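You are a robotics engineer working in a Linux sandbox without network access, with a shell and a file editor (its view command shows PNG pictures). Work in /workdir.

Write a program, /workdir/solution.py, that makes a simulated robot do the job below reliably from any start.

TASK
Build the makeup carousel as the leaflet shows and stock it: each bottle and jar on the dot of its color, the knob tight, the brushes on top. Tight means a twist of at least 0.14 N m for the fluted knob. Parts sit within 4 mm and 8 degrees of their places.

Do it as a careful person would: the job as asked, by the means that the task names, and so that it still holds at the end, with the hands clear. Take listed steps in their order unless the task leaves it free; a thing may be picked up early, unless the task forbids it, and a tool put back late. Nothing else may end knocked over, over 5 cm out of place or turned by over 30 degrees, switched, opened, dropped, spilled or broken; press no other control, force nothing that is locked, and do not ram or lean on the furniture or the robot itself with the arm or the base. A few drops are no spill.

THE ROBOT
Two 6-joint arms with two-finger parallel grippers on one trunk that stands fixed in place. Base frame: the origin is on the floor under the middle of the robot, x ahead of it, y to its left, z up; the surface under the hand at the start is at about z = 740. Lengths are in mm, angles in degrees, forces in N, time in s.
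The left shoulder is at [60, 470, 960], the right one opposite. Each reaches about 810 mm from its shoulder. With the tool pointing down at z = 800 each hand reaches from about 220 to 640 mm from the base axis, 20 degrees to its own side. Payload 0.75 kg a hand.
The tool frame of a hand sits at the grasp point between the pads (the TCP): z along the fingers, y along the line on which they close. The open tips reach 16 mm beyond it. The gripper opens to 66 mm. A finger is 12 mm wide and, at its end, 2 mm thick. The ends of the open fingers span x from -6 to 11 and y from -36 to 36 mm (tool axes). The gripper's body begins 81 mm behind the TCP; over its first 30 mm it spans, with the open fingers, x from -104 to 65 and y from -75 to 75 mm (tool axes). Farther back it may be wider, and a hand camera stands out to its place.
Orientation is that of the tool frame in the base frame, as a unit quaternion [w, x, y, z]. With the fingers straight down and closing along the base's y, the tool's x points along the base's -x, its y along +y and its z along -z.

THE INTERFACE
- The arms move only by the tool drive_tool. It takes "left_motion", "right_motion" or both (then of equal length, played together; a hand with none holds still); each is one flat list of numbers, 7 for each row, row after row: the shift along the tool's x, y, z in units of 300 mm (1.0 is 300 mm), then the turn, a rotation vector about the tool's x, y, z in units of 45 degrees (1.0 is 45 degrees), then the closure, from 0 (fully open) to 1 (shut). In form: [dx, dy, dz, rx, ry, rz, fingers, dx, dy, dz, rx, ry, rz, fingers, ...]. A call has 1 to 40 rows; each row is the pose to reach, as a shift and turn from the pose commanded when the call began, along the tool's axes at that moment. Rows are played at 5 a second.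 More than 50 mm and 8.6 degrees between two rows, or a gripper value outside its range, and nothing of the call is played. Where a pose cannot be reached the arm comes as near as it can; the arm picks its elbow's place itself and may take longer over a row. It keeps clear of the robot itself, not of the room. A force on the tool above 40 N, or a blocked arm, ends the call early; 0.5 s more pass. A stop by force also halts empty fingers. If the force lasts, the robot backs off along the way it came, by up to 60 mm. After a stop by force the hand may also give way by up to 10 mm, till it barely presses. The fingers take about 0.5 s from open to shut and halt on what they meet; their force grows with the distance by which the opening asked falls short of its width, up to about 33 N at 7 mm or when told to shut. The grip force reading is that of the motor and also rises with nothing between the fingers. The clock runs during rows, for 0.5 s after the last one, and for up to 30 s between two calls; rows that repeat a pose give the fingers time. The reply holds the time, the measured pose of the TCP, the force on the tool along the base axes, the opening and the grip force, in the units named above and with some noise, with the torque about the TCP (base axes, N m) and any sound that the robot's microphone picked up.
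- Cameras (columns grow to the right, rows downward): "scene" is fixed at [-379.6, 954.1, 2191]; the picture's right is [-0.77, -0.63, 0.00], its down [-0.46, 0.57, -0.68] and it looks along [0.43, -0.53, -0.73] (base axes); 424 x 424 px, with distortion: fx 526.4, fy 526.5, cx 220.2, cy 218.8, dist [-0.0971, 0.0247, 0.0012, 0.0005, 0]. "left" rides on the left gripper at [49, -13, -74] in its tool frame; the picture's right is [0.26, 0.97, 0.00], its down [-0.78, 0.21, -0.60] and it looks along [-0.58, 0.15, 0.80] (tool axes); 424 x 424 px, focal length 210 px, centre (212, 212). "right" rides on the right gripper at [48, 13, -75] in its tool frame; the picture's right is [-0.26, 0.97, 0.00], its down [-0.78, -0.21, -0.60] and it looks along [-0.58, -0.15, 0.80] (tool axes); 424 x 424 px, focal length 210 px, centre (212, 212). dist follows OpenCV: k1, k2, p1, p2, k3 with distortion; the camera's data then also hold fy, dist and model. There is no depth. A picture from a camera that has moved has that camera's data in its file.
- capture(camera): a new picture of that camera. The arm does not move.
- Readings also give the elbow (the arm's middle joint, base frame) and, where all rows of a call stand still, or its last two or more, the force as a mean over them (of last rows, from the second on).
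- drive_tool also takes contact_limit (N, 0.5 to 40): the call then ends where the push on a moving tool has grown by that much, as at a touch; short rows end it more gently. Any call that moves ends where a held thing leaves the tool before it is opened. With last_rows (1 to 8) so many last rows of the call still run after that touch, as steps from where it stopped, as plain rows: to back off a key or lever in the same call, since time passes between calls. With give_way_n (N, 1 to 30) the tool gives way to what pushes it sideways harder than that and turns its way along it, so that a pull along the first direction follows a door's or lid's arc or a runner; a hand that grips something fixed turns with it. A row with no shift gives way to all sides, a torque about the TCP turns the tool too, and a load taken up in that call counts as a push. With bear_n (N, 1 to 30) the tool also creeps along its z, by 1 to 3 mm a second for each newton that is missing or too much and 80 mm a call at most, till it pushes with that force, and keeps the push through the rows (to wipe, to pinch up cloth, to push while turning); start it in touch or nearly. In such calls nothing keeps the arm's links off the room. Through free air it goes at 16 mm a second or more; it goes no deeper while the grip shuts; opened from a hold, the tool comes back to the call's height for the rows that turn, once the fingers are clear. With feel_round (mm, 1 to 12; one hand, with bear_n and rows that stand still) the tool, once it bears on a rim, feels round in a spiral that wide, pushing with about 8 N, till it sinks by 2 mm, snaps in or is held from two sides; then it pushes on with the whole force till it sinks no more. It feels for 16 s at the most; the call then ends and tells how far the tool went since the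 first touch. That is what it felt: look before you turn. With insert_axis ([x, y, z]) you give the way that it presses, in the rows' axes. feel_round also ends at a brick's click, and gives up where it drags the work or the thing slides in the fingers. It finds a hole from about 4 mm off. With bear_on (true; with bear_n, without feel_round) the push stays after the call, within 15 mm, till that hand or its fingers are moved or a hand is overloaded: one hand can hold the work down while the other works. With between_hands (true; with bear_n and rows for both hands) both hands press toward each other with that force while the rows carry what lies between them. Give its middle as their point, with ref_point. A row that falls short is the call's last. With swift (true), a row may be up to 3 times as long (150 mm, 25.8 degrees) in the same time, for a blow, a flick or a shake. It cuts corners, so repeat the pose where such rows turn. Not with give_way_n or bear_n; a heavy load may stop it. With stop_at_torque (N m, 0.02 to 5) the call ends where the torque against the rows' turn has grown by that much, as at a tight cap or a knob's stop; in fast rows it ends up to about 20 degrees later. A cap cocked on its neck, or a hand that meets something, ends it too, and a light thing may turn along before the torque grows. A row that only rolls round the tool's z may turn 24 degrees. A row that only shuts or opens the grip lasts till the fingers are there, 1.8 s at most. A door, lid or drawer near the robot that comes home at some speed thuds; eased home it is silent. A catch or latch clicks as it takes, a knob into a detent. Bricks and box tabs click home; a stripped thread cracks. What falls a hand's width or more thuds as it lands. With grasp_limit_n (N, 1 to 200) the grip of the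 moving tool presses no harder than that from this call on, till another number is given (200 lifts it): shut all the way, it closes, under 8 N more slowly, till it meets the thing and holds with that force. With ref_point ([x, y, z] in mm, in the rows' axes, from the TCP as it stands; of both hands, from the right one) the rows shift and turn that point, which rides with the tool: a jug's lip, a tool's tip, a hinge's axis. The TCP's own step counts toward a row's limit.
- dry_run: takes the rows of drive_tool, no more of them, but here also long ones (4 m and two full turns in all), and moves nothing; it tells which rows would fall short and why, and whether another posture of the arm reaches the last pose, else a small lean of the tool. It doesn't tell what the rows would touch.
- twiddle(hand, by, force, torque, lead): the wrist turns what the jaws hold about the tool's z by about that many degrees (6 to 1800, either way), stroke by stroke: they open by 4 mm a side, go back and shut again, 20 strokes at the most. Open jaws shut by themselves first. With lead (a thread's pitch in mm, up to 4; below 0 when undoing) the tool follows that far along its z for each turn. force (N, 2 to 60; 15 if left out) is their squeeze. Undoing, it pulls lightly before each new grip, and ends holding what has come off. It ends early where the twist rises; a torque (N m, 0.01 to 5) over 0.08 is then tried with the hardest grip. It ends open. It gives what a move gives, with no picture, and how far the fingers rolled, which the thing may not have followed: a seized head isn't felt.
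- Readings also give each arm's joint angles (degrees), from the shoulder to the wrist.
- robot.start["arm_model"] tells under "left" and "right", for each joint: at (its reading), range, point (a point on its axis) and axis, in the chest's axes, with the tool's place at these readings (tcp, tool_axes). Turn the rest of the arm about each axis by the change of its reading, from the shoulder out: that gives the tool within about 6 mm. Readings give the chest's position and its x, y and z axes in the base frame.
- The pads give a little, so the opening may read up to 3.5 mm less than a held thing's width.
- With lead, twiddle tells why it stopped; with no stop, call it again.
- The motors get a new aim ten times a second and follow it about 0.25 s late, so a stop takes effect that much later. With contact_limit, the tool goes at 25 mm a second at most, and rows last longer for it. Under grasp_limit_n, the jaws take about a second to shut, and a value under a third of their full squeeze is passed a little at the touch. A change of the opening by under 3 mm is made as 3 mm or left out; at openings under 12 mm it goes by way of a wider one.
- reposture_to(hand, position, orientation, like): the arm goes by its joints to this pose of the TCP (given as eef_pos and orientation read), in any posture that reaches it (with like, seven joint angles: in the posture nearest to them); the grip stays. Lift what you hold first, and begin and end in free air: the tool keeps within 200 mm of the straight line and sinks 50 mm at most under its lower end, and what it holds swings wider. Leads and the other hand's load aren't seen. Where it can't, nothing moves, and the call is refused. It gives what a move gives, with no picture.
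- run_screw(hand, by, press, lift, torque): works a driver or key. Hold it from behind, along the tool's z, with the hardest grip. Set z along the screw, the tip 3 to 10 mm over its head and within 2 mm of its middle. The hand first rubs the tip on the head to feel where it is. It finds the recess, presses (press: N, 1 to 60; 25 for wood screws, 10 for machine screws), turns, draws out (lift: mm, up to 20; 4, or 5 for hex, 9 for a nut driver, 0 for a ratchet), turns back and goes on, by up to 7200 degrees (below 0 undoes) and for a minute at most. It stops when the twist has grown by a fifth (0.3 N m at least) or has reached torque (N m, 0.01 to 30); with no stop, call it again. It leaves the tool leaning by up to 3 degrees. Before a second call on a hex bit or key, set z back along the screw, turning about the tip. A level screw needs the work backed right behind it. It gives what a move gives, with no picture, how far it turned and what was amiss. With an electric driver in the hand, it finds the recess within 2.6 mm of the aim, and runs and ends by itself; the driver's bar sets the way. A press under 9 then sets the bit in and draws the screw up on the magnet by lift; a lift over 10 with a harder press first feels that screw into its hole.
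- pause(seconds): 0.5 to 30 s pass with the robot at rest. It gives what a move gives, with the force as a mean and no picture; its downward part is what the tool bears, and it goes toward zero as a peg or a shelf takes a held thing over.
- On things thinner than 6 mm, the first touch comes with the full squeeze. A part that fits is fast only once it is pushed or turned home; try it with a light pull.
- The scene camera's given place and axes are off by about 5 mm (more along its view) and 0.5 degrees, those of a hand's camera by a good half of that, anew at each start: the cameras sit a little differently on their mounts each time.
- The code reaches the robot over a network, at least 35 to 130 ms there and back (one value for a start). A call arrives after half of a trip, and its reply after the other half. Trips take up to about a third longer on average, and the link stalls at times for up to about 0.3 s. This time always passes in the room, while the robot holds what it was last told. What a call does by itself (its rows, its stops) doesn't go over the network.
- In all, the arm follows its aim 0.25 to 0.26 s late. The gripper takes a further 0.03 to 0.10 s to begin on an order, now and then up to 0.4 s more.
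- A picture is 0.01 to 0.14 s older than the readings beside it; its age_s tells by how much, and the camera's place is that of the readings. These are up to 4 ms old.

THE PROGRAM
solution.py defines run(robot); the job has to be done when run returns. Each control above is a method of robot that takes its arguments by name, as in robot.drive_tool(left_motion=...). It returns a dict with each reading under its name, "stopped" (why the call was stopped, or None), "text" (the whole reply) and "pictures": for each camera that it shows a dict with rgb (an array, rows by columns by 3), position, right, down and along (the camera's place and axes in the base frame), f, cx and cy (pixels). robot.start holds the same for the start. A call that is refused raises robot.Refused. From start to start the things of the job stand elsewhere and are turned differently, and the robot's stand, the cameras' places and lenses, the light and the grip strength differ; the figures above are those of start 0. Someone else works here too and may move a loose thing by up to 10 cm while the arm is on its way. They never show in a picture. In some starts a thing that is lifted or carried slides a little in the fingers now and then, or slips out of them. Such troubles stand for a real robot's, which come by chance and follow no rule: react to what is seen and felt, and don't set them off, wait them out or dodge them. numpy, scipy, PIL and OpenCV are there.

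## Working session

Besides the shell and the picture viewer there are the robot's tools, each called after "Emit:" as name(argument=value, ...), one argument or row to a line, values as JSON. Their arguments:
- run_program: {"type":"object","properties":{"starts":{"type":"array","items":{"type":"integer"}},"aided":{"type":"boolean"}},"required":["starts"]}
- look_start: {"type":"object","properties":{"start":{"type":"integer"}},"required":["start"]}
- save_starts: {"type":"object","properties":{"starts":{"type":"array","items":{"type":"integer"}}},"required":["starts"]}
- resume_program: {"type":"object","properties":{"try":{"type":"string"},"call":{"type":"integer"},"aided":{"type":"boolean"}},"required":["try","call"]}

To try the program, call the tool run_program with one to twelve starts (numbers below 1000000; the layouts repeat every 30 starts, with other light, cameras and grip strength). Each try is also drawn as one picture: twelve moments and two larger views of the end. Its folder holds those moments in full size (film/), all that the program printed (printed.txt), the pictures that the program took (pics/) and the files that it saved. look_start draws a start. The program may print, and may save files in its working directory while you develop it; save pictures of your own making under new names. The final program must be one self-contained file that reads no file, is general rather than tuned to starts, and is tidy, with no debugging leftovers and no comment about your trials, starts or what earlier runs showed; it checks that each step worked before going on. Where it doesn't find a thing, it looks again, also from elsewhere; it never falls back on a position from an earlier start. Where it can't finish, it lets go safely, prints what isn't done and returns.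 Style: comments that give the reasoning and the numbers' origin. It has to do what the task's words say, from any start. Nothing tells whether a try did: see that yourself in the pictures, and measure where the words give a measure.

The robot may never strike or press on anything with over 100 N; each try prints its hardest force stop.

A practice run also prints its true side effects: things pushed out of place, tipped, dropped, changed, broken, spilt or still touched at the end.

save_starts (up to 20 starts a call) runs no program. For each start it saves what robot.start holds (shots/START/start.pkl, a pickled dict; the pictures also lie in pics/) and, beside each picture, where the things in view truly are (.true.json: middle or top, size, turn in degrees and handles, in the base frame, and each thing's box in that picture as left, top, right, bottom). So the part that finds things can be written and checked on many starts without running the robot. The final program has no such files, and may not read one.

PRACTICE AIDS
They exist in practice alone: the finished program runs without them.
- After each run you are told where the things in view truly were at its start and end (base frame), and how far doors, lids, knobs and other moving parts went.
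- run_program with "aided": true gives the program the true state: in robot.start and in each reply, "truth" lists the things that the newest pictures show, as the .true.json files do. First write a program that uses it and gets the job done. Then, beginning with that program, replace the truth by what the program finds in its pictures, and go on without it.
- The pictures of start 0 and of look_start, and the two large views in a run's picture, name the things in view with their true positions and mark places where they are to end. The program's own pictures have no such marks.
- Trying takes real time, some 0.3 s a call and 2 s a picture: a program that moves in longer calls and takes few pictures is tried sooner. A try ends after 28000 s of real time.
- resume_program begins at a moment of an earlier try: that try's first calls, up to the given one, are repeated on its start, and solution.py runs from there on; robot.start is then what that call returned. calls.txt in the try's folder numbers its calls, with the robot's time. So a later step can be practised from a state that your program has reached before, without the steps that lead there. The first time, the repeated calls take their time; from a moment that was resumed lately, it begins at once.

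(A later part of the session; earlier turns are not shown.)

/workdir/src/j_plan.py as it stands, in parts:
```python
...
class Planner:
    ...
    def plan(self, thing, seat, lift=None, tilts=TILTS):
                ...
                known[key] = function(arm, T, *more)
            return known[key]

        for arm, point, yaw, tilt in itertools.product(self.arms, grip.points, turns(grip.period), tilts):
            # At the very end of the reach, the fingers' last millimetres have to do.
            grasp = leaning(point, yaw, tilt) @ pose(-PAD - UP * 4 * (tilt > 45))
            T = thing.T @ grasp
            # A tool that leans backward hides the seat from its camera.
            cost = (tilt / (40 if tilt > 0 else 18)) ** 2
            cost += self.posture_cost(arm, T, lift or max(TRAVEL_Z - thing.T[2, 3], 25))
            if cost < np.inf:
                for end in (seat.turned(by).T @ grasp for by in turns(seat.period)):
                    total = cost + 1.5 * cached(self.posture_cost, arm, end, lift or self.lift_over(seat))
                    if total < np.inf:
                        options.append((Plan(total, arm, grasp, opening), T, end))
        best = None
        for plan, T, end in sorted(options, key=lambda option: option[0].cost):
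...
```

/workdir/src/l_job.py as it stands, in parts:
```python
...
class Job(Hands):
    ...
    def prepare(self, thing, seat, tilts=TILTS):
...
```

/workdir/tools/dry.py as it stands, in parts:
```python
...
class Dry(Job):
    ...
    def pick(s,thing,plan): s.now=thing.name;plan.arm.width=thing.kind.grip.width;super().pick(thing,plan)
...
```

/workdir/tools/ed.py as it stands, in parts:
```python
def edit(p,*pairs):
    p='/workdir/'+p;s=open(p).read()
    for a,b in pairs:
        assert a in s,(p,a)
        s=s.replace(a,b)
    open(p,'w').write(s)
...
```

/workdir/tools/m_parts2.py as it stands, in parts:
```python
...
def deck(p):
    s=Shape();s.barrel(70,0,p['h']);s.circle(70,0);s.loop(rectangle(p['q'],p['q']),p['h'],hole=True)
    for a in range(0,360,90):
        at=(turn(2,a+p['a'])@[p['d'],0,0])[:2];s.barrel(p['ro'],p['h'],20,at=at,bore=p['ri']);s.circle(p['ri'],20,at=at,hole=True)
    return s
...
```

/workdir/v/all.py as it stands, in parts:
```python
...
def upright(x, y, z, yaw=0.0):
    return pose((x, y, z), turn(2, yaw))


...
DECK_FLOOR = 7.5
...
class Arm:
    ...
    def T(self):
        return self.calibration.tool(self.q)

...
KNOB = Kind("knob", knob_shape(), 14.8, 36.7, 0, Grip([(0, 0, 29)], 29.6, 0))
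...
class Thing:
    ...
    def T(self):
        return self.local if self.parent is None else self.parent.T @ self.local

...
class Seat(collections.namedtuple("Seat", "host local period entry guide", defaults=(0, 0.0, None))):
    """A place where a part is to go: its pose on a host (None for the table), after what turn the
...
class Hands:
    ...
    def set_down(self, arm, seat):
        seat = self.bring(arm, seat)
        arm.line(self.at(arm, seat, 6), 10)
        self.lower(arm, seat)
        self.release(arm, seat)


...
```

```bash
cd /workdir; cat src/k_hands.py src/l_job.py
```

```text
# ------------------------------------------------------------------------------ handling

def rest_pose(side):
    return leaning((300, -470 * MIRROR[side], 1080), 0, 0)


# The right hand's views for the survey (x, y, z, yaw, tilt), mirrored for the left one. They
# cover the table between them, and differ in every joint, which the calibration needs.
VIEWS = ((260, -440, 1030, 15, -10), (420, -480, 1090, 105, -20), (480, -500, 1090, 90, -10),
         (400, -500, 1040, -30, 0), (360, -380, 1060, 15, -20), (340, -260, 1030, 15, -20),
         (460, -180, 1060, -60, -10), (360, -60, 1000, 60, -10), (260, -100, 1030, 30, -10))


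class Hands:
    """Looks for things, picks them up and sets them down."""

    def __init__(self, robot):
        self.world = World()
        self.arms = [Arm(robot, "left"), Arm(robot, "right")]
        self.planner = Planner(self.world, self.arms)

    def tour(self, arm):
        """Pictures of an arm's half of the table, taken from high above anything on it."""
        s, pictures = MIRROR[arm.side], []
        for x, y, z, yaw, tilt in VIEWS:
            arm.track(swing(arm.q, arm.reading_for(leaning((x, y * s, z), yaw * s, tilt))))
            pictures.append(arm.look())
        arm.track(swing(arm.q, arm.reading_for(rest_pose(arm.side))))
        return pictures

    def survey(self):
        """Calibrates both arms and finds the kit. Returns the pictures."""
        for arm in self.arms:
            arm.track(swing(arm.q, arm.reading_for(rest_pose(arm.side))))
        tours = [self.tour(arm) for arm in self.arms]
        own_fingers = [finger_sighting(tour, OPEN) for tour in tours]
        adjust(own_fingers, {})
        pictures = tours[0] + tours[1]
        for p in pictures:
            p.cover_fingers(OPEN)
        sightings, places = colour_sightings(pictures)
        adjust(own_fingers + sightings, places)
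        missing = self.world.search(KIT, pictures)
        if missing:
            raise Trouble("not found: " + ", ".join(kind.name for kind in missing))
        self.world.refine(pictures, own_fingers)
        self.world.table = Table(pictures, self.world.things)
        self.world.unpack_rack()
        return pictures

    def park(self, arm):
        if norm(arm.T[:2, 3] - rest_pose(arm.side)[:2, 3]) > 40:
            arm.track(self.planner.route(arm, rest_pose(arm.side)))

    def travel(self, arm, T):
        for other in self.arms:
            if other is not arm and other.closure < 1:
                self.park(other)
        arm.track(self.planner.route(arm, T))

    def view(self, arm, point, distance, turned=0):
        """A picture of a point from above."""
        offers = []
        for yaw, tilt in itertools.product(range(-180, 180, 30), (-20, -5, 10, 25)):
            T = leaning(point, yaw, tilt)
            # The camera looks at the fingertips, so the point is put a little beyond them.
            T = T @ pose((0.33 * distance - 48, 0, 75 - 0.94 * distance))
            away = abs(wrap(yaw - turned - heading(point[:2] - SHOULDER[arm.side][:2])))
            T = raised(T, max(0, TRAVEL_Z + 20 - T[2, 3]))
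            offers.append((strain(arm.calibration.reading_for(T)) + (away / 60) ** 2 + (tilt / 30) ** 2, T))
        cost, T = min(offers, key=lambda offer: offer[0])
        if cost == np.inf:
            T = within_reach(arm.side, leaning((*point[:2], TRAVEL_Z + 110), heading(point[:2] - SHOULDER[arm.side][:2]), 30))
        self.travel(arm, T)
        if not arm.held:
            arm.open_to(OPEN)
        return arm.look()

    def nearer_arm(self, spot):
        return min(self.arms, key=lambda arm: norm(spot - SHOULDER[arm.side][:2]))

    def spot(self, thing, picture, span=3):
        """Corrects the place of a thing that stands level. Returns whether it was seen."""
        fit = self.world.sight(thing, picture, span, (6, 6, 0.15, 0.1, 0.1, 4))
        T = picture.camera @ fit.T
        self.log("spot", thing.name, offset(thing.T, T)[[0, 1, 2, 5]], round(fit.match, 2), round(fit.visible, 2))
        if fit.match > 0.6:
            thing.put(upright(*T[:2, 3], thing.T[2, 3], yaw_of(T)), thing.parent)
        return fit.match > 0.6

    def find_again(self, thing):
        """Looks for a loose thing round its last place, and then all over the table."""
        arm, last, pictures = self.nearer_arm(thing.spot), np.array([*thing.spot, TABLE_Z]), []
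        for turned in (0, 90, -90):
            pictures.append(self.view(arm, last, 330, turned))
            if self.world.locate(thing, pictures):
                break
        else:
            for arm in self.arms:
                self.park(arm)
            pictures = self.tour(self.arms[0]) + self.tour(self.arms[1])
            if not self.world.locate(thing, pictures):
                raise Trouble("the %s is not to be found" % thing.name)
        self.spot(thing, self.world.best_views(thing, pictures)[0], thing.kind.doubt)
        self.log("found", thing.name, thing.spot, len(pictures))

    def pick(self, thing, plan):
        arm, grip = plan.arm, thing.kind.grip
        depth = thing.kind.height - grip.points[0][2] + 9   # of the fingertips under its top
        T = thing.T @ plan.grasp
        self.travel(arm, T @ pose((0, 0, max(depth + 50, TRAVEL_Z - T[2, 3] + 17) / T[2, 2])))
        arm.open_to(OPEN)
        for span, height in ((8, depth + 12), (5, depth + 3)):
            if not self.spot(thing, arm.look(), span):
                raise Trouble("the %s is not where it was" % thing.name)
            if span == 5:
                arm.open_to(plan.opening)
            arm.line(raised(thing.T @ plan.grasp, height), 15)
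        T = thing.T @ plan.grasp
        arm.line(T, 8)
        arm.settle(T, PAD, (1.2, 1.2, 1.3, 2, 2, 2), 4)
        arm.open_to(0)
        self.log("grip", arm.gap, offset(T, arm.T))
        if not max(grip.width - 4, 1.2) < arm.gap < grip.width + 2:
            raise Trouble("the fingers missed the " + thing.name)
        # The fingers have centred it between them, and squared it up if it has flat sides.
        miss = carry(inverse(arm.T) @ thing.T @ plan.grasp, PAD) - PAD
        thing.parent, thing.local = arm, pose(miss * (1, 0, 1)) @ inverse(plan.grasp)
        arm.held = thing

    def see_held(self, arm, picture):
        """Corrects how the load lies in the fingers. Returns by how much (mm) its foot was off."""
        thing, shape = arm.held, arm.held.kind.shape
        back, about = inverse(arm.calibration.mount()), inverse(thing.local) @ pose(PAD)
        expected = back @ thing.local
        fit = picture.fit(shape, expected, firmness((0.7, 0.4, 0.3, 0.5, 1.5, 1.5), about), reaches=(6, 4, 3, 2, 1.5, 1.5))
        self.log("held", offset(expected @ about, fit.T @ about), round(fit.match, 2), round(fit.visible, 2))
        if fit.match < 0.72:
            # Between flat pads it can slide two ways and swing about the line on which they close.
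            slides = [expected @ about @ nudge((x, 0, z, 0, swung, 0)) @ inverse(about) for x, z, swung in
                      itertools.product(range(-9, 10, 3), range(-6, 19, 3), range(-24, 25, 4))]
            ranked = sorted(picture.search(shape, slides, 3), key=lambda result: -result[0])
            loose = firmness((4, 0.5, 4, 1, 5, 3), about)
            best = max((picture.fit(shape, T, loose) for _, T in ranked[:6]), key=lambda f: f.match)
            self.log("slid?", offset(expected @ about, best.T @ about), round(best.match, 2), round(best.visible, 2))
            fit = best if best.match > fit.match + 0.1 else fit
        if fit.match < 0.45:
            raise Trouble("the %s does not lie in the fingers as it should" % thing.name)
        thing.local = inverse(back) @ fit.T
        return norm(offset(expected, fit.T)[:3])

    def at(self, arm, seat, height):
        """The tool's pose that holds its load so far above a seat."""
        return raised(seat.T @ inverse(arm.held.local), height)

    def height(self, arm, seat):
        return arm.held.T[2, 3] - seat.T[2, 3]

    def bring(self, arm, seat):
        """Brings the load over a seat and looks at both. Returns the seat, turned to suit the arm."""
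        for _ in range(3):
            turned = self.planner.best_turn(arm, seat)
            self.travel(arm, self.at(arm, turned, seat.entry + 25))
            picture = arm.look()
            if self.see_held(arm, picture) < 6:
                break
        if seat.guide:
            self.spot(seat.guide, picture, 4)
        return turned

    def enter(self, arm, seat):
        """Gets the load started in its seat. The joints scatter by about as much as the seats
        forgive, so it may land on the rim: then it is lifted and tried again, a little aside."""
        thing = arm.held
        lead = (-44, 0, 0) if thing.kind is DIVIDER else (0, 0, 0)   # the part of it that enters
        for attempt in range(24):
            # The golden angle spreads the later tries evenly, up to 3 mm from the aim.
            aside = turn(2, 137.5 * attempt)[:, 0] * 0.65 * np.sqrt(max(attempt - 2, 0))
            over = shifted(self.at(arm, seat, seat.entry + 3), aside)
            arm.line(over, 8)
            arm.settle(over, carry(thing.local, lead), (0.8, 0.8, 2, 1.5, 1.5, 2), 3)
            arm.line(raised(over, -9), 4, free=False)
            picture = arm.look()
            self.see_held(arm, picture)
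            self.spot(seat.guide, picture, 2)
            self.log("peck", offset(seat.T, thing.T), arm.reply[arm.side + "_force"])
            if self.height(arm, seat) < seat.entry - 3:
                return
        raise Trouble("the %s does not go into its place" % thing.name)

    def lower(self, arm, seat):
        """Lowers the load until the seat bears it, or it sticks. Returns how high it still is."""
        stuck = 0
        while stuck < 4:
            goal = max(self.height(arm, seat) - 18, -2 - stuck)
            arm.line(self.at(arm, seat, goal), 6, free=False)
            height = self.height(arm, seat)
            self.log("lowered", round(goal), offset(seat.T, arm.held.T), arm.reply[arm.side + "_force"])
            if height < 1.5:
                break
            if height > goal + 3:
                stuck += 1
                arm.line(self.at(arm, seat, height + 2), 6, free=False)
        return height

    def release(self, arm, seat):
        thing = arm.held
        T, arm.held = thing.T, None
        if seat.host is None:
            thing.put(upright(*T[:2, 3], TABLE_Z, yaw_of(T)))
        else:
            thing.put(seat.T, seat.host)
        arm.open_to(thing.kind.grip.width + 9)
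        arm.line(raised(arm.T, thing.kind.height - thing.kind.grip.points[0][2] + 30), 12)

    def set_down(self, arm, seat):
        seat = self.bring(arm, seat)
        arm.line(self.at(arm, seat, 6), 10)
        self.lower(arm, seat)
        self.release(arm, seat)


# -------------------------------------------------------------------------------- the job

COMFORT = 4.0   # plans that cost more are at the edge of the reach: the thing is moved nearer first


class Job(Hands):
    """The steps of the leaflet."""

    def __init__(self, robot):
        super().__init__(robot)
        self.keep_clear = []

    def persist(self, step, thing, *details):
        """Does a step; after a trouble, puts things in order, looks again and tries anew."""
        for attempt in range(5):
            try:
                return step(thing, *details)
            except Trouble as trouble:
                print("%s; trying again" % trouble)
                self.recover(thing)
        raise Trouble("the %s would not go into its place" % thing.name)

    def recover(self, thing):
        for arm in self.arms:
            if arm.grips:
                arm.line(raised(arm.T, 5), 6, free=False)
                self.set_down(arm, self.planner.parking(arm.held, self.keep_clear, arm, arm)[0])
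            elif arm.held:
                arm.held.put(upright(*arm.held.spot, TABLE_Z))
                arm.held = None
                self.log("DROPPED", thing.name, arm.T[:3, 3])
                self.seen(arm)
            if arm.closure == 1:
                arm.open_to(thing.kind.grip.width + 9)
        self.find_again(thing)

    def stow(self, thing, seat=None, tilts=TILTS):
        """Puts a thing elsewhere on the table; with a seat, where an arm can take it on to that."""
        mover = self.nearer_arm(thing.spot)
        for taker in self.arms[::-1] if seat or thing.kind is KNOB else [mover]:
            for parking in self.planner.parking(thing, self.keep_clear, mover, taker):
                plan, here = self.planner.plan(thing, parking), thing.T
                thing.put(parking.T)
                onward = plan and (not seat or self.planner.plan(thing, seat, tilts=tilts))
                thing.put(here)
                if onward:
                    self.log("stow", thing.name, plan.arm.side, round(plan.cost, 1), parking.T[:2, 3])
                    self.pick(thing, plan)
                    return self.set_down(plan.arm, parking)
        raise Trouble("there is no place to put the " + thing.name)

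    def prepare(self, thing, seat, tilts=TILTS):
        """A plan that takes a thing to a seat, after moving it nearer if need be."""
        plan = self.planner.plan(thing, seat, tilts=tilts)
        if thing.parent is None and (plan is None or plan.cost > COMFORT):
            self.stow(thing, seat, tilts)
            plan = self.planner.plan(thing, seat, tilts=tilts)
        if plan is None:
            raise Trouble("neither arm can bring the %s to its place" % thing.name)
        self.log("plan", thing.name, plan.arm.side, round(plan.cost, 1), round(180 - lean_of(plan.grasp)))
        return plan

    def place_foot(self, foot):
        """Clears a site that both arms reach well, and carries the foot there."""
        spot, self.keep_clear, blockers = self.planner.site()
        for thing in blockers:
            self.persist(self.stow, thing)
        if norm(spot - foot.spot) > 1:
            # It weighs as much as an arm can carry, so it is lifted no more than it has to be.
            seat = Seat(None, upright(*spot, TABLE_Z))
            plan = self.planner.plan(foot, seat, lift=20)
            if plan is None:
                raise Trouble("neither arm can move the foot")
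            arm = plan.arm
            self.pick(foot, plan)
            seat = self.planner.best_turn(arm, seat, lift=20)
            arm.line(raised(arm.T, 22), 6, free=False)
            arm.line(self.at(arm, seat, 18), 15)
            self.lower(arm, seat)
            self.release(arm, seat)
            self.spot(foot, arm.look(), 6)
        self.keep_clear = [(foot.spot, TURNTABLE.radius + 25)]

    def fit(self, thing, seat):
        plan = self.prepare(thing, seat)
        arm, guide = plan.arm, seat.guide
        if guide.kind is FOOT:   # the load will hide it
            if not self.spot(guide, self.view(arm, guide.T[:3, 3], 260), 8):
                self.find_again(guide)
        self.pick(thing, plan)
        seat = self.bring(arm, seat)
        self.enter(arm, seat)
        # What sticks in the last part of the way drops home as the fingers open.
        if self.lower(arm, seat) > 12:
            raise Trouble("the %s sticks" % thing.name)
        self.release(arm, seat)
        self.check_seated(arm, thing, seat)

    def check_seated(self, arm, thing, seat):
        picture = arm.look()
        self.spot(seat.guide, picture)
        fit = self.world.sight(thing, picture, 2, (0.7, 0.7, 4, 0.7, 0.7, 2))
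        self.log("after", offset(seat.T, picture.camera @ fit.T), round(fit.match, 2), round(fit.visible, 2))

    def fit_all(self, things, seats):
        """Fills seats with things that are all alike."""
        things, seats = list(things), list(seats)
        while things:
            plans = [[self.planner.plan(thing, seat) for seat in seats] for thing in things]
            costs = np.array([[plan.cost if plan else 100 for plan in row] for row in plans])
            # Of the best pairing, the hardest pair goes first, while there is the most room.
            i, j = max(zip(*linear_sum_assignment(costs)), key=lambda pair: costs[pair] % 100)
            thing = things.pop(i)
            self.persist(self.fit, thing, seats.pop(j))
            self.mark(thing.name)

    def pockets(self, pictures):
        """The pocket for each kind of bottle and jar, by the colour of its dot."""
        tints, seats = self.world.dot_colours(pictures), {}
        turntable = self.world.one(TURNTABLE)
        self.log("dots", np.array([t if t is not None else np.zeros(3) for t in tints]).ravel())

        def mismatch(kind, i):
            return 0 if tints[i] is None else norm((tints[i] - PAINTS[kind.shape.solids[0][0]]) * (1, 1, 0.5)) ** 2

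        for kinds in (JARS, LACQUERS, [PERFUME], FOUNDATIONS):
            fitting = [i for i, (_, name) in enumerate(POCKETS) if kinds[0].name.endswith(name)]
            order = min(itertools.permutations(fitting), key=lambda order: sum(map(mismatch, kinds, order)))
            for kind, i in zip(kinds, order):
                seats[kind] = Seat(turntable, upright(*POCKETS[i][0], FLOOR), kind.period, POCKET_TOP - FLOOR, turntable)
            self.log("order", order)
        return seats

    def screw_knob(self, knob):
        deck, turntable = self.world.one(DECK), self.world.one(TURNTABLE)
        seat = Seat(deck, upright(0, 0, DECK_FLOOR), 0, 12.5, deck)
        plan = self.prepare(knob, seat, tilts=(0,))
        arm, (helper,) = plan.arm, set(self.arms) - {plan.arm}
        # It has to lie on the wrist's axis, which passes 1.5 mm beside the middle of the pads.
        self.pick(knob, plan._replace(grasp=plan.grasp @ pose((PAD[0], 0, 0))))
        self.park(arm)
        _, divider, grasp = self.planner.brace(helper)
        self.travel(helper, divider.T @ grasp @ pose((0, 0, -70)))
        helper.open_to(BRACE_GAP)
        helper.line(divider.T @ grasp @ pose((0, 0, -25)), 10)
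        helper.line(divider.T @ grasp, 6)
        helper.open_to(0)
        self.log("brace", helper.gap, 180 - lean_of(grasp))
        seat = self.bring(arm, seat)
        self.knob_test(arm, helper, seat)
        helper.open_to(BRACE_GAP)
        helper.line(helper.T @ pose((0, 0, -70)), 10)

    def build(self):
        pictures = self.survey()
        self.mark("survey")
        one, every = self.world.one, self.world.all
        foot, turntable, column, deck = one(FOOT), one(TURNTABLE), one(COLUMN), one(DECK)
        pockets = self.pockets(pictures)
        self.persist(self.place_foot, foot)
        self.mark("foot")
        self.fit_all(every(RING), [Seat(foot, upright(0, 0, 14), 0, 37, foot)])
        # Turned so that the left hand can later hold a divider with an easy wrist.
        yaw = heading(SHOULDER["left"][:2] - foot.spot) - 52 - yaw_of(foot.T)
        self.fit_all([turntable], [Seat(foot, upright(0, 0, 26, yaw), 90, 25, foot)])
        for kind, seat in pockets.items():
            self.fit_all(every(kind), [seat])
        self.fit_all([column], [Seat(turntable, upright(0, 0, FLOOR), 90, 32, turntable)])
        self.fit_all(every(DIVIDER), [Seat(turntable, upright(0, 0, 0, yaw) @ upright(60.5, 0, FLOOR), 360, 100, turntable)
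                                      for yaw in range(0, 360, 90)])
        self.fit_all([deck], [Seat(column, upright(0, 0, 102), 90, 5, turntable)])
        self.screw_knob(one(KNOB))
        self.fit_all(every(BRUSH), [Seat(deck, upright(*at, DECK_FLOOR), 0, 13, deck) for at in CUPS])
        for arm in self.arms:
            self.park(arm)
```

```bash
cd /workdir; cat dev/full.py dev/spy.py tools/build.py tools/dry.py tools/t10.py tools/lib.py tools/ed.py; ls runs | tail -30
```

```text
def run(robot):
    robot=Spy(robot);states={};t0=time.time();count=collections.Counter()
    Hands.log=lambda s,*a:print(robot.n,*a)
    def mark(s,k): count[k]+=1;k+=str(count[k]);states[k]=(robot.n,save_state(s,robot));print('MARK',k,robot.n,round(time.time()-t0))
    Hands.mark=mark
    def text(r): return [l for l in r['text'].split('\n') if not l.startswith(('left','right','time','chest'))]
    def seen(s,arm): print(text(arm.reply));robot.capture(camera='scene');s.mark('drop')
    Hands.seen=seen
    def knob_test(h,arm,other,seat):
        thing=arm.held;s=arm.side;at=lambda by:h.at(arm,seat,by)
        print('in hand',offset(np.diag([1,-1,-1,1]),thing.local))
        tip=thing.local[:3,3];e=lambda:offset(seat.T,thing.T);F=lambda:(arm.reply[s+'_force'],arm.reply[s+'_torque'])
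        for i in range(4):
            arm.line(at(seat.entry+3),8);arm.settle(at(seat.entry+3),tip,(.8,.8,2,1,1,5),3);a=e()
            arm.line(at(seat.entry-6),4,free=False);print(robot.n,' peck',a,e(),F())
            if norm(e()[:2])<1.2 and i>0: break
        p=arm.look();h.mark('on')
        for i in range(6):
            r=robot.twiddle(hand=s,by=360,force=15,torque=0.2,lead=2.0);arm.note(r);other.note(r)
            print(robot.n,e(),arm.gap,F(),other.q,r['stopped'],text(r));p=arm.look()
            if r['stopped'] or 'twist' in r['text']: break
        arm.closure=1-arm.gap/OPEN;arm.take_aim();arm.bias[:]=0;h.release(arm,seat);p=arm.look()
        f=h.world.sight(thing,p,2,(.7,.7,4,.7,.7,2));print('after',offset(seat.T,p.camera@f.T),f.match);h.park(arm)
    Job.knob_test=knob_test
    h=Job(robot)
    try: h.build()
    finally:
        mark(h,'end');robot.dump(states=states)
import pickle, time, io, os, sys
np.set_printoptions(linewidth=200,suppress=True,precision=2)
class Spy:
    def __init__(s,robot):
        s._r=robot;s.start=robot.start;s.Refused=robot.Refused;s.log=[('start',{},robot.start)];s.base=0
    def __getattr__(s,name):
        f=getattr(s._r,name)
        def call(**kw):
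            r=f(**kw);s.log.append((name,kw,r));return r
        return call
    @property
    def n(s): return s.base+len(s.log)-1
    def dump(s,**extra): pickle.dump(dict(log=s.log,base=s.base,**extra),open('log.pkl','wb'))
def _kinds():
    return {('%s%d'%(k.name,k is EMPTY_RACK)):k for k in KIT+[DIVIDER,EMPTY_RACK]}
def save_state(obj,robot):
    class P(pickle.Pickler):
        def persistent_id(s,o):
            if o is robot: return 'robot'
            if isinstance(o,Kind): return '%s%d'%(o.name,o is EMPTY_RACK)
            if isinstance(o,type) and globals().get(o.__name__) is o and o.__module__==Kind.__module__: return 'class '+o.__name__
    f=io.BytesIO();P(f).dump(obj);return f.getvalue()
def load_state(b,robot):
    class U(pickle.Unpickler):
        def persistent_load(s,k): return robot if k=='robot' else globals()[k[6:]] if k.startswith('class ') else _kinds()[k]
    return U(io.BytesIO(b)).load()
def resume(robot,run,key):
    n,b=pickle.load(open(f'/workdir/runs/{run}/log.pkl','rb'))['states'][key];robot.base=n
    return load_state(b,robot)
import sys,glob
src=''.join(open(f).read() for f in sorted(glob.glob('/workdir/src/*.py')))
for f in sys.argv[1:]: src+='\n\n'+open('/workdir/dev/spy.py').read()+'\n\n'+open(f'/workdir/dev/{f}.py').read()
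open('/workdir/solution.py','w').write(src);compile(src,'solution.py','exec');print(len(src.splitlines()),'lines')
"""whole job, planning only, on the true layouts"""
from t10 import *
import traceback
class Robot:
    Refused=KeyError
class DryArm(Arm):
    def __init__(s,side):
        s.side=side;s.calibration=Calibration(side);s.held=None;s.gap=66;s.q=solve_joints(side,rest_pose(side));s.closure=0;s.aim=s.q;s.bias=np.zeros(6)
        s.reply=collections.defaultdict(int);s.width=0
    def track(s,readings,free=True):
        for q in readings:
            assert np.isfinite(q).all()
            if q[2]<8 or q[1]>69 or abs(q[5])>173 or q[4]>124 or q[4]<8 or abs(q[3])>130: s.job.warn.add('limit %s %s'%(s.job.now,q.round()//10*10))
        if np.abs(np.diff([s.q]+list(readings),axis=0)).max()>25: s.job.warn.add('jump '+s.job.now)
        s.q=readings[-1];s.job.rows+=len(readings)
    def open_to(s,gap): s.closure=1-min(gap,OPEN)/OPEN;s.gap=gap if gap else s.width-1
    def look(s): return None
    def take_aim(s): pass
class Dry(Job):
    def __init__(s,n):
        s.world,_,_=fake(n);s.arms=[DryArm('left'),DryArm('right')];s.planner=Planner(s.world,s.arms);s.keep_clear=[];s.out=[];s.warn=set();s.rows=0;s.now=''
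        for a in s.arms: a.job=s
        w=s.world;rs=np.random.RandomState(n)
        for k in [KNOB]+[BRUSH]*(4-len(w.all(BRUSH))):
            t=Thing(k,upright(400,0,740));sp,room=s.planner.free_spots(t);ok=(sp[:,0]<600)&(np.abs(sp[:,1])<520)&(sp[:,1]>0 if k is BRUSH else True)
            t.put(upright(*sp[ok][rs.randint(ok.sum())],740));w.things.append(t)
    def survey(s): return []
    def mark(s,k): pass
    def log(s,*a):
        if a[0] in('plan','stow'): s.out.append('%s%s:%s%.0f'%('>'*(a[0]=='stow'),a[1].split()[-1][:3],a[2][0],a[3]))
    def spot(s,*a): return True
    def see_held(s,*a): return 0
    def pick(s,thing,plan): s.now=thing.name;plan.arm.width=thing.kind.grip.width;super().pick(thing,plan)
    def lower(s,arm,seat): arm.line(s.at(arm,seat,0));return 0
    def recover(s,thing): raise
    def check_seated(s,*a): pass
    def knob_test(s,arm,helper,seat): s.lower(arm,seat);s.release(arm,seat);s.park(arm)
if __name__=='__main__':
    for n in map(int,sys.argv[1:]):
        t0=time.time();j=Dry(n);err=''
        try: j.build()
        except Trouble as e: err='TROUBLE %s %s'%(j.now,e)
        except Exception: err=traceback.format_exc()[-600:]
        f=j.world.one(FOOT).spot;print(n,[round(norm(f-SHOULDER[s][:2])) for s in SHOULDER],*j.out,j.rows,round(time.time()-t0),sorted(j.warn)[:3] or '',err,flush=True)
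from lib import *
import maps
class FakeArm(Arm):
    def __init__(s,side):
        s.side=side;s.calibration=Calibration(side);s.held=None;s.gap=66;s.q=solve_joints(side,rest_pose(side))
class FakeTable(Table):
    def __init__(s,near):
        c=np.moveaxis(np.mgrid[:170,:340],0,-1)*5.+s.CORNER;s.bare=np.minimum(c[...,0]-near,c[...,1]+640);s.open=c[...,1]+660
def fake(n):
    w=World();by=collections.defaultdict(list)
    for t in maps.things(n): by[t['name']].append(upright(*t['centre'][:2],740,t['yaw']))
    for name,kinds in {'carousel foot':[FOOT],'glide ring':[RING],'big turntable':[TURNTABLE],'top deck':[DECK],'grooved column':[COLUMN],'perfume bottle':[PERFUME],'balm jar':JARS[::-1],'nail lacquer':LACQUERS[::-1],'foundation bottle':FOUNDATIONS,'kabuki brush':[BRUSH]*4}.items():
        w.things+=[Thing(k,T) for k,T in zip(kinds,by[name])]
    w.things.append(Thing(RACK,upright(*np.mean([T[:2,3] for T in by['divider']],0),740,yaw_of(by['divider'][0]))));w.unpack_rack()
    w.table=FakeTable(min(t.spot[0]-t.kind.radius for t in w.things)-35);arms=[FakeArm('left'),FakeArm('right')];return w,arms,Planner(w,arms)
if __name__=='__main__':
  for n in range(30):
    w,arms,pl=fake(n);t0=time.time();spot,discs,bl=pl.site();f=w.one(FOOT);o=[]
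    for t in bl:
        for seat in pl.parking(t,discs,arms[1:] if t.spot[1]<50 else arms[:1]):
            p=pl.plan(t,[seat])
            if p: t.put(seat.T);break
        o.append(f'{t.name[-8:]}:{p and p.arm.side[0]}{p and round(p.cost,1)}')
    p=pl.plan(f,[Seat(None,upright(*spot,740))],lift=20)
    print(n,f.spot.astype(int),spot.astype(int),[round(norm(spot-SHOULDER[s][:2])) for s in SHOULDER],p and (p.arm.side,round(p.cost,1)),*o,round(time.time()-t0,1))
import sys,pickle,glob,time,json
sys.path.insert(0,'/workdir/tools')
from mont import mont
exec(compile(''.join(open(f).read() for f in sorted(glob.glob('/workdir/src/*.py'))),'/workdir/v/all.py','exec'))
open('/workdir/v/all.py','w').write(''.join(open(f).read() for f in sorted(glob.glob('/workdir/src/*.py'))))
np.set_printoptions(linewidth=200,suppress=True,precision=2)
def draw(p,items,size=620,box=None,gamma=.8):
    px=np.vstack([p.outline(m[s],T)[0] for sh,T in items for m,s in [p.visible(sh,T)]]+[np.zeros((0,2))])
    if box is None: c=(px.min(0)+px.max(0))/2;r=(px.max(0)-px.min(0)).max()/2+8
    else: c=np.array(box[:2],float);r=box[2]
    z=size/2/r;M=np.array([[z,0,size/2-z*c[0]],[0,z,size/2-z*c[1]]])
    im=cv2.warpAffine((255*(p.rgb[...,::-1]/255)**gamma).astype('u1'),M,(size,size),flags=cv2.INTER_CUBIC)
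    for q in px: cv2.circle(im,tuple(np.rint((q*z+M[:,2])*16).astype(int)),14,(0,0,255),-1,cv2.LINE_AA,4)
    return im
def survey_pictures(L):
    cal={s:Calibration(s) for s in SHOULDER};P=[];S0=[]
    for side in cal:
        S=[s for s in L["shots"] if s[0]==side];d=dict(S[0][3]["pictures"][side]);d["rgb"]=np.mean([s[3]["pictures"][side]["rgb"] for s in S],0)
        f=Picture(d,None,None).fit(fingers_shape(S[0][2]),inverse(camera_mount(side)),firmness(Calibration.SPREAD[12:]),reaches=(24,16,10,6,4,3,2,1.5,1.5))
        S0.append(Sighting(cal[side],S[0][1],None,f))
    adjust(S0,{})
    for side,q,gap,r in L["shots"]:
        p=Picture(r["pictures"][side],cal[side],q);p.cover_fingers(gap);P.append(p)
    return cal,P,S0
def load(run): return dict(pickle.load(open(f'/workdir/runs/{run}/log.pkl','rb')),n=int(run.split('start')[1]))
def truth(L):
    out={}
    for n,kw,r in L['log']:
        for t in r.get('truth') or []: out[(t['name'],*t['centre'])]=t
    return list(out.values())
exec(open('/workdir/dev/spy.py').read())
def state(run,key): return load_state(load(run)['states'][key][1],None)
def shots(run,h=None):
    """{call number: Picture} with the calibration of the run's last state"""
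    L=load(run);h=h or load_state(list(L['states'].values())[-1][1],None);cal={a.side:a.calibration for a in h.arms};out={};last=L['log'][0][2]
    for i,(n,kw,r) in enumerate(L['log']):
        if n=='capture':
            s=kw['camera'];p=Picture(r['pictures'][s],cal[s],read_joints(s,last));p.gap=last[s+'_finger_gap'];p.cover_fingers(p.gap);out[i+L['base']]=p
        elif 'time' in r and 'left_eef_pos' in r: last=r
    return out
def bgr(p): return p.rgb[...,::-1].astype('u1').copy()
def edit(p,*pairs):
    p='/workdir/'+p;s=open(p).read()
    for a,b in pairs:
        assert a in s,(p,a)
        s=s.replace(a,b)
    open(p,'w').write(s)
def between(p,a,b,new):
    p='/workdir/'+p;s=open(p).read();i=s.index(a);j=s.index(b,i+1) if b else len(s);open(p,'w').write(s[:i]+new+s[j:])
008_start18
009_start16
009_start5
010_start0
010_start1
010_start17
010_start2
010_start3
010_start8
011_start13
011_start14
011_start20
011_start21
011_start22
011_start29
011_start3
011_start4
012_start7
013_start7
014_start7
015_start7
016_start7
017_start7
018_start7
019_start7
020_start7
021_start7
022_start7
023_start3
023_start7
```

```bash
cd /workdir; cat > /tmp/e.py <<'E'
import sys;sys.path.insert(0,'tools')
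from ed import *
edit('src/l_job.py',
("""        plan = self.prepare(knob, seat, tilts=(0,))
""","""        plan = self.planner.plan(knob, seat, tilts=(0,))
        if plan is None or plan.cost > COMFORT:
            # Only a hand that points straight down can turn it. It gets there by way of the deck.
            spots = [Seat(deck, upright(0, 0, 0, yaw) @ upright(46, 0, DECK_FLOOR), guide=deck) for yaw in range(0, 360, 90)]
            spot = min(spots, key=lambda spot: abs(spot.T[0, 3] - deck.spot[0] + 46))
            plan = self.prepare(knob, spot)
            self.pick(knob, plan)
            self.set_down(plan.arm, spot)
        plan = self.prepare(knob, seat, tilts=(0,))
"""),
("if seat or thing.kind is KNOB else","if seat else"))
edit('src/j_plan.py',("cost = (tilt / (40 if tilt > 0 else 18)) ** 2","cost = (tilt / (40 if tilt > 0 else 18)) ** 2 + 2 * (tilt > 45)"))
E
python3 /tmp/e.py; cd tools; (OMP_NUM_THREADS=1 python3 dry.py 0 1 6 10 > /tmp/a.txt &  OMP_NUM_THREADS=1 python3 dry.py 22 23 26 29 > /tmp/b.txt; wait); cat /tmp/a.txt /tmp/b.txt; cd ..; python3 tools/build.py full
```

```text
0 [582, 513] >col:r0 >jar:r0 rin:r1 tur:l0 jar:r0 jar:r0 lac:r0 lac:r0 per:r0 fou:r0 fou:r0 col:r0 div:r2 div:r2 div:r2 div:r1 dec:r0 kno:l0 1941 10  TROUBLE knob the left arm cannot reach there
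1 [583, 533] >jar:r0 >lac:r0 >bru:l0 rin:l2 tur:l0 jar:r0 jar:l0 lac:r0 lac:r0 per:r0 fou:r0 fou:r0 col:l0 div:r2 div:r2 div:r0 div:r0 dec:r0 kno:l1 2193 10  TROUBLE knob the left arm cannot reach there
6 [587, 519] >jar:r0 >lac:r0 >fou:r0 rin:r1 tur:l1 jar:r0 jar:r0 lac:r0 lac:r0 per:r0 fou:r0 fou:r0 col:r0 div:r2 div:r2 div:r1 div:r0 dec:r0 kno:l0 kno:r0 bru:l1 bru:l0 bru:l0 bru:l0 2618 17  
10 [573, 522] >rin:r0 >jar:l0 >lac:r0 rin:r2 tur:l0 jar:r0 jar:l1 lac:r0 lac:l1 per:r0 fou:r0 fou:r0 col:l0 div:r2 div:r2 div:r1 div:r0 dec:r0 kno:l0 kno:r0 bru:l0 bru:l0 bru:l0 bru:l0 2989 16  
22 [573, 522] >rin:r0 >jar:l0 >lac:r0 >bru:l0 rin:r1 tur:l0 jar:r0 jar:l2 lac:r0 lac:r1 per:r0 fou:r0 fou:r0 col:l0 div:r2 div:r2 div:r1 div:r0 dec:r1 kno:l0 kno:r0 bru:l0 bru:l0 bru:l0 bru:l0 3054 18  
23 [582, 513] >rin:r0 >lac:r0 >fou:l0 rin:r1 tur:l0 jar:r0 jar:r0 lac:r0 lac:r0 per:r0 fou:r0 fou:l1 col:r0 div:r2 div:r2 div:r2 div:r1 dec:r0 kno:l0 2145 10  TROUBLE knob the left arm cannot reach there
26 [605, 522] >rin:r0 >per:r0 >lac:l0 rin:r2 tur:l1 jar:r0 >jar:r7 jar:r0 lac:r0 lac:l1 per:r0 fou:r0 fou:r0 col:l0 div:r2 div:r2 div:r2 div:r1 dec:r0 kno:l0 2372 9 ['limit teal jar [ 30.  20.  90.  50.   0. -60.]', 'limit teal jar [ 30.  20. 100.  50.   0. -60.]', 'limit teal jar [ 30.  30.  80.  30.   0. -40.]'] TROUBLE knob the left arm cannot reach there
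29 [573, 522] >col:l0 >lac:l0 rin:r1 tur:l0 jar:r0 jar:r2 lac:r0 lac:l0 per:r0 fou:r0 fou:r0 col:l0 div:r2 div:r2 div:r2 div:r1 dec:r0 kno:l0 kno:r0 bru:l0 bru:l0 bru:l0 bru:l0 2783 17  
1996 lines
```

```bash
cd /workdir/tools; sed -i "s/except Trouble as e: err='TROUBLE %s %s'%(j.now,e)/except Trouble as e: err='TROUBLE %s %s %s'%(j.now,e,[f.name for f in traceback.extract_tb(e.__traceback__)][2:])/" dry.py; OMP_NUM_THREADS=1 python3 dry.py 0 23
```

```text
0 [582, 513] >col:r0 >jar:r0 rin:r1 tur:l0 jar:r0 jar:r0 lac:r0 lac:r0 per:r0 fou:r0 fou:r0 col:r0 div:r2 div:r2 div:r2 div:r1 dec:r0 kno:l0 1941 9  TROUBLE knob the left arm cannot reach there ['screw_knob', 'set_down', 'bring', 'best_turn', 'crowding', '<genexpr>', 'reading_for']
23 [582, 513] >rin:r0 >lac:r0 >fou:l0 rin:r1 tur:l0 jar:r0 jar:r0 lac:r0 lac:r0 per:r0 fou:r0 fou:l1 col:r0 div:r2 div:r2 div:r2 div:r1 dec:r0 kno:l0 2145 11  TROUBLE knob the left arm cannot reach there ['screw_knob', 'set_down', 'bring', 'best_turn', 'crowding', '<genexpr>', 'reading_for']
```

Emit:
run_program(
  starts=[7],
  aided=true,
)

```text
start 7: the program crashed; ended at 998 s after 547 calls; force stops 0; side effects: none; picture: runs/024_start7/film.png
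truly, at the start (base frame, mm): carousel foot middle [425.0, 47.0, 766.0], turned -71.0 degrees; glide ring middle [399.0, -121.0, 746.0], turned -58.0 degrees; big turntable middle [465.0, 392.0, 759.0], turned -164.0 degrees; nail lacquer middle [244.0, -393.0, 777.0], turned 179.0 degrees; nail lacquer middle [373.0, -419.0, 777.0], turned 89.0 degrees; balm jar middle [278.0, -216.0, 760.0], turned -48.0 degrees; balm jar middle [277.0, -53.0, 760.0], turned -126.0 degrees; foundation bottle middle [467.0, -453.0, 781.0], turned -69.0 degrees; foundation bottle middle [572.0, 151.0, 781.0], turned -144.0 degrees; perfume bottle middle [398.0, -243.0, 779.0], turned 176.0 degrees; grooved column middle [254.0, 163.0, 801.0], turned 26.0 degrees; divider middle [468.0, -303.0, 794.0], turned -3.0 degrees; divider middle [467.0, -331.0, 794.0], turned 177.0 degrees; divider middle [465.0, -359.0, 794.0], turned -3.0 degrees; divider middle [464.0, -387.0, 794.0], turned 177.0 degrees; top deck middle [569.0, -159.0, 750.0], turned -7.0 degrees
truly, at the end (base frame, mm): big turntable middle [331.0, -32.0, 785.0], turned -114.0 degrees; nail lacquer middle [250.0, -36.0, 808.0], turned 71.0 degrees; nail lacquer middle [267.0, -84.0, 808.0], turned 24.0 degrees; balm jar middle [334.0, -113.0, 791.0], turned 72.0 degrees; balm jar middle [381.0, -95.0, 791.0], turned -149.0 degrees; foundation bottle middle [411.0, -28.0, 812.0], turned -114.0 degrees; foundation bottle middle [394.0, 18.0, 812.0], turned -114.0 degrees; perfume bottle middle [301.0, 40.0, 810.0], turned -114.0 degrees; grooved column middle [331.0, -31.0, 832.0], turned -24.0 degrees; divider middle [468.0, -303.0, 794.0], turned -3.0 degrees; divider middle [306.0, -86.0, 821.0], turned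 -114.0 degrees; divider middle [356.0, 24.0, 821.0], turned 66.0 degrees; divider middle [464.0, -387.0, 794.0], turned 177.0 degrees; top deck middle [569.0, -159.0, 750.0], turned -7.0 degrees; kabuki brush middle [489.0, 198.0, 775.0], turned 160.0 degrees; kabuki brush middle [389.0, 199.0, 775.0], turned -54.0 degrees
-0.18  0.02] 0.75 0.31
476 peck [-1.67 -1.02 94.52 -0.35  0.7  -0.22] [0.2, 1.1, 2.8]
477 lowered 77 [-1.45  0.72 76.65  0.23  0.01  0.19] [0.4, 0.5, 3.9]
478 lowered 59 [-1.27 -0.7  58.17 -0.21  0.06 -0.  ] [0.4, -0.6, 1.6]
479 lowered 40 [-0.54  1.03 40.64  0.18 -0.06  0.62] [0.5, 1.0, 3.8]
480 lowered 23 [-1.58 -1.02 21.81 -0.23 -0.02 -0.2 ] [0.3, -0.2, 3.6]
481 lowered 4 [-1.55 -0.52  3.84 -0.18  0.05 -0.11] [-0.4, 0.9, 3.6]
482 lowered -2 [-2.29  0.46 -1.21  0.28  0.21  0.13] [1.0, 0.4, 8.9]
485 spot turntable [-0.62 -0.14 -0.16  0.2 ] 0.71 0.27
485 after [-0.13 -0.08 -0.92  0.18 -0.22  0.15] 0.87 0.24
MARK divider2 485 840
485 plan divider right 0.8 0
488 spot divider [-14.22   2.94  -0.01  -2.1 ] 0.89 0.37
490 spot divider [ 3.65  0.95  0.   -0.64] 0.51 0.48
the divider is not where it was; trying again
MARK end1 547 942
Traceback (most recent call last):
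  File "solution.py", line 1769, in persist
    return step(thing, *details)
  File "solution.py", line 1842, in fit
    self.pick(thing, plan)
    ~~~~~~~~~^^^^^^^^^^^^^
  File "solution.py", line 1645, in pick
    raise Trouble("the %s is not where it was" % thing.name)
<run_path>.Trouble: the divider is not where it was

During handling of the above exception, another exception occurred:

Traceback (most recent call last):
  File "solution.py", line 1994, in run
    try: h.build()
         ~~~~~~~^^
  File "solution.py", line 1929, in build
    self.fit_all(every(DIVIDER), [Seat(turntable, upright(0, 0, 0, yaw) @ upright(60.5, 0, FLOOR), 360, 100, turntable)
    ~~~~~~~~~~~~^^^^^^^^^^^^^^^^^^^^^^^^^^^^^^^^^^^^^^^^^^^^^^^^^^^^^^^^^^^^^^^^^^^^^^^^^^^^^^^^^^^^^^^^^^^^^^^^^^^^^^^
  File "solution.py", line 1866, in fit_all
    self.persist(self.fit, thing, seats.pop(j))
    ~~~~~~~~~~~~^^^^^^^^^^^^^^^^^^^^^^^^^^^^^^^
  File "solution.py", line 1772, in persist
    self.recover(thing)
    ~~~~~~~~~~~~^^^^^^^
  File "solution.py", line 1787, in recover
    self.find_again(thing)
    ~~~~~~~~~~~~~~~^^^^^^^
  File "solution.py", line 1633, in find_again
    raise Trouble("the %s is not to be found" % thing.name)
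<run_path>.Trouble: the divider is not to be found
```

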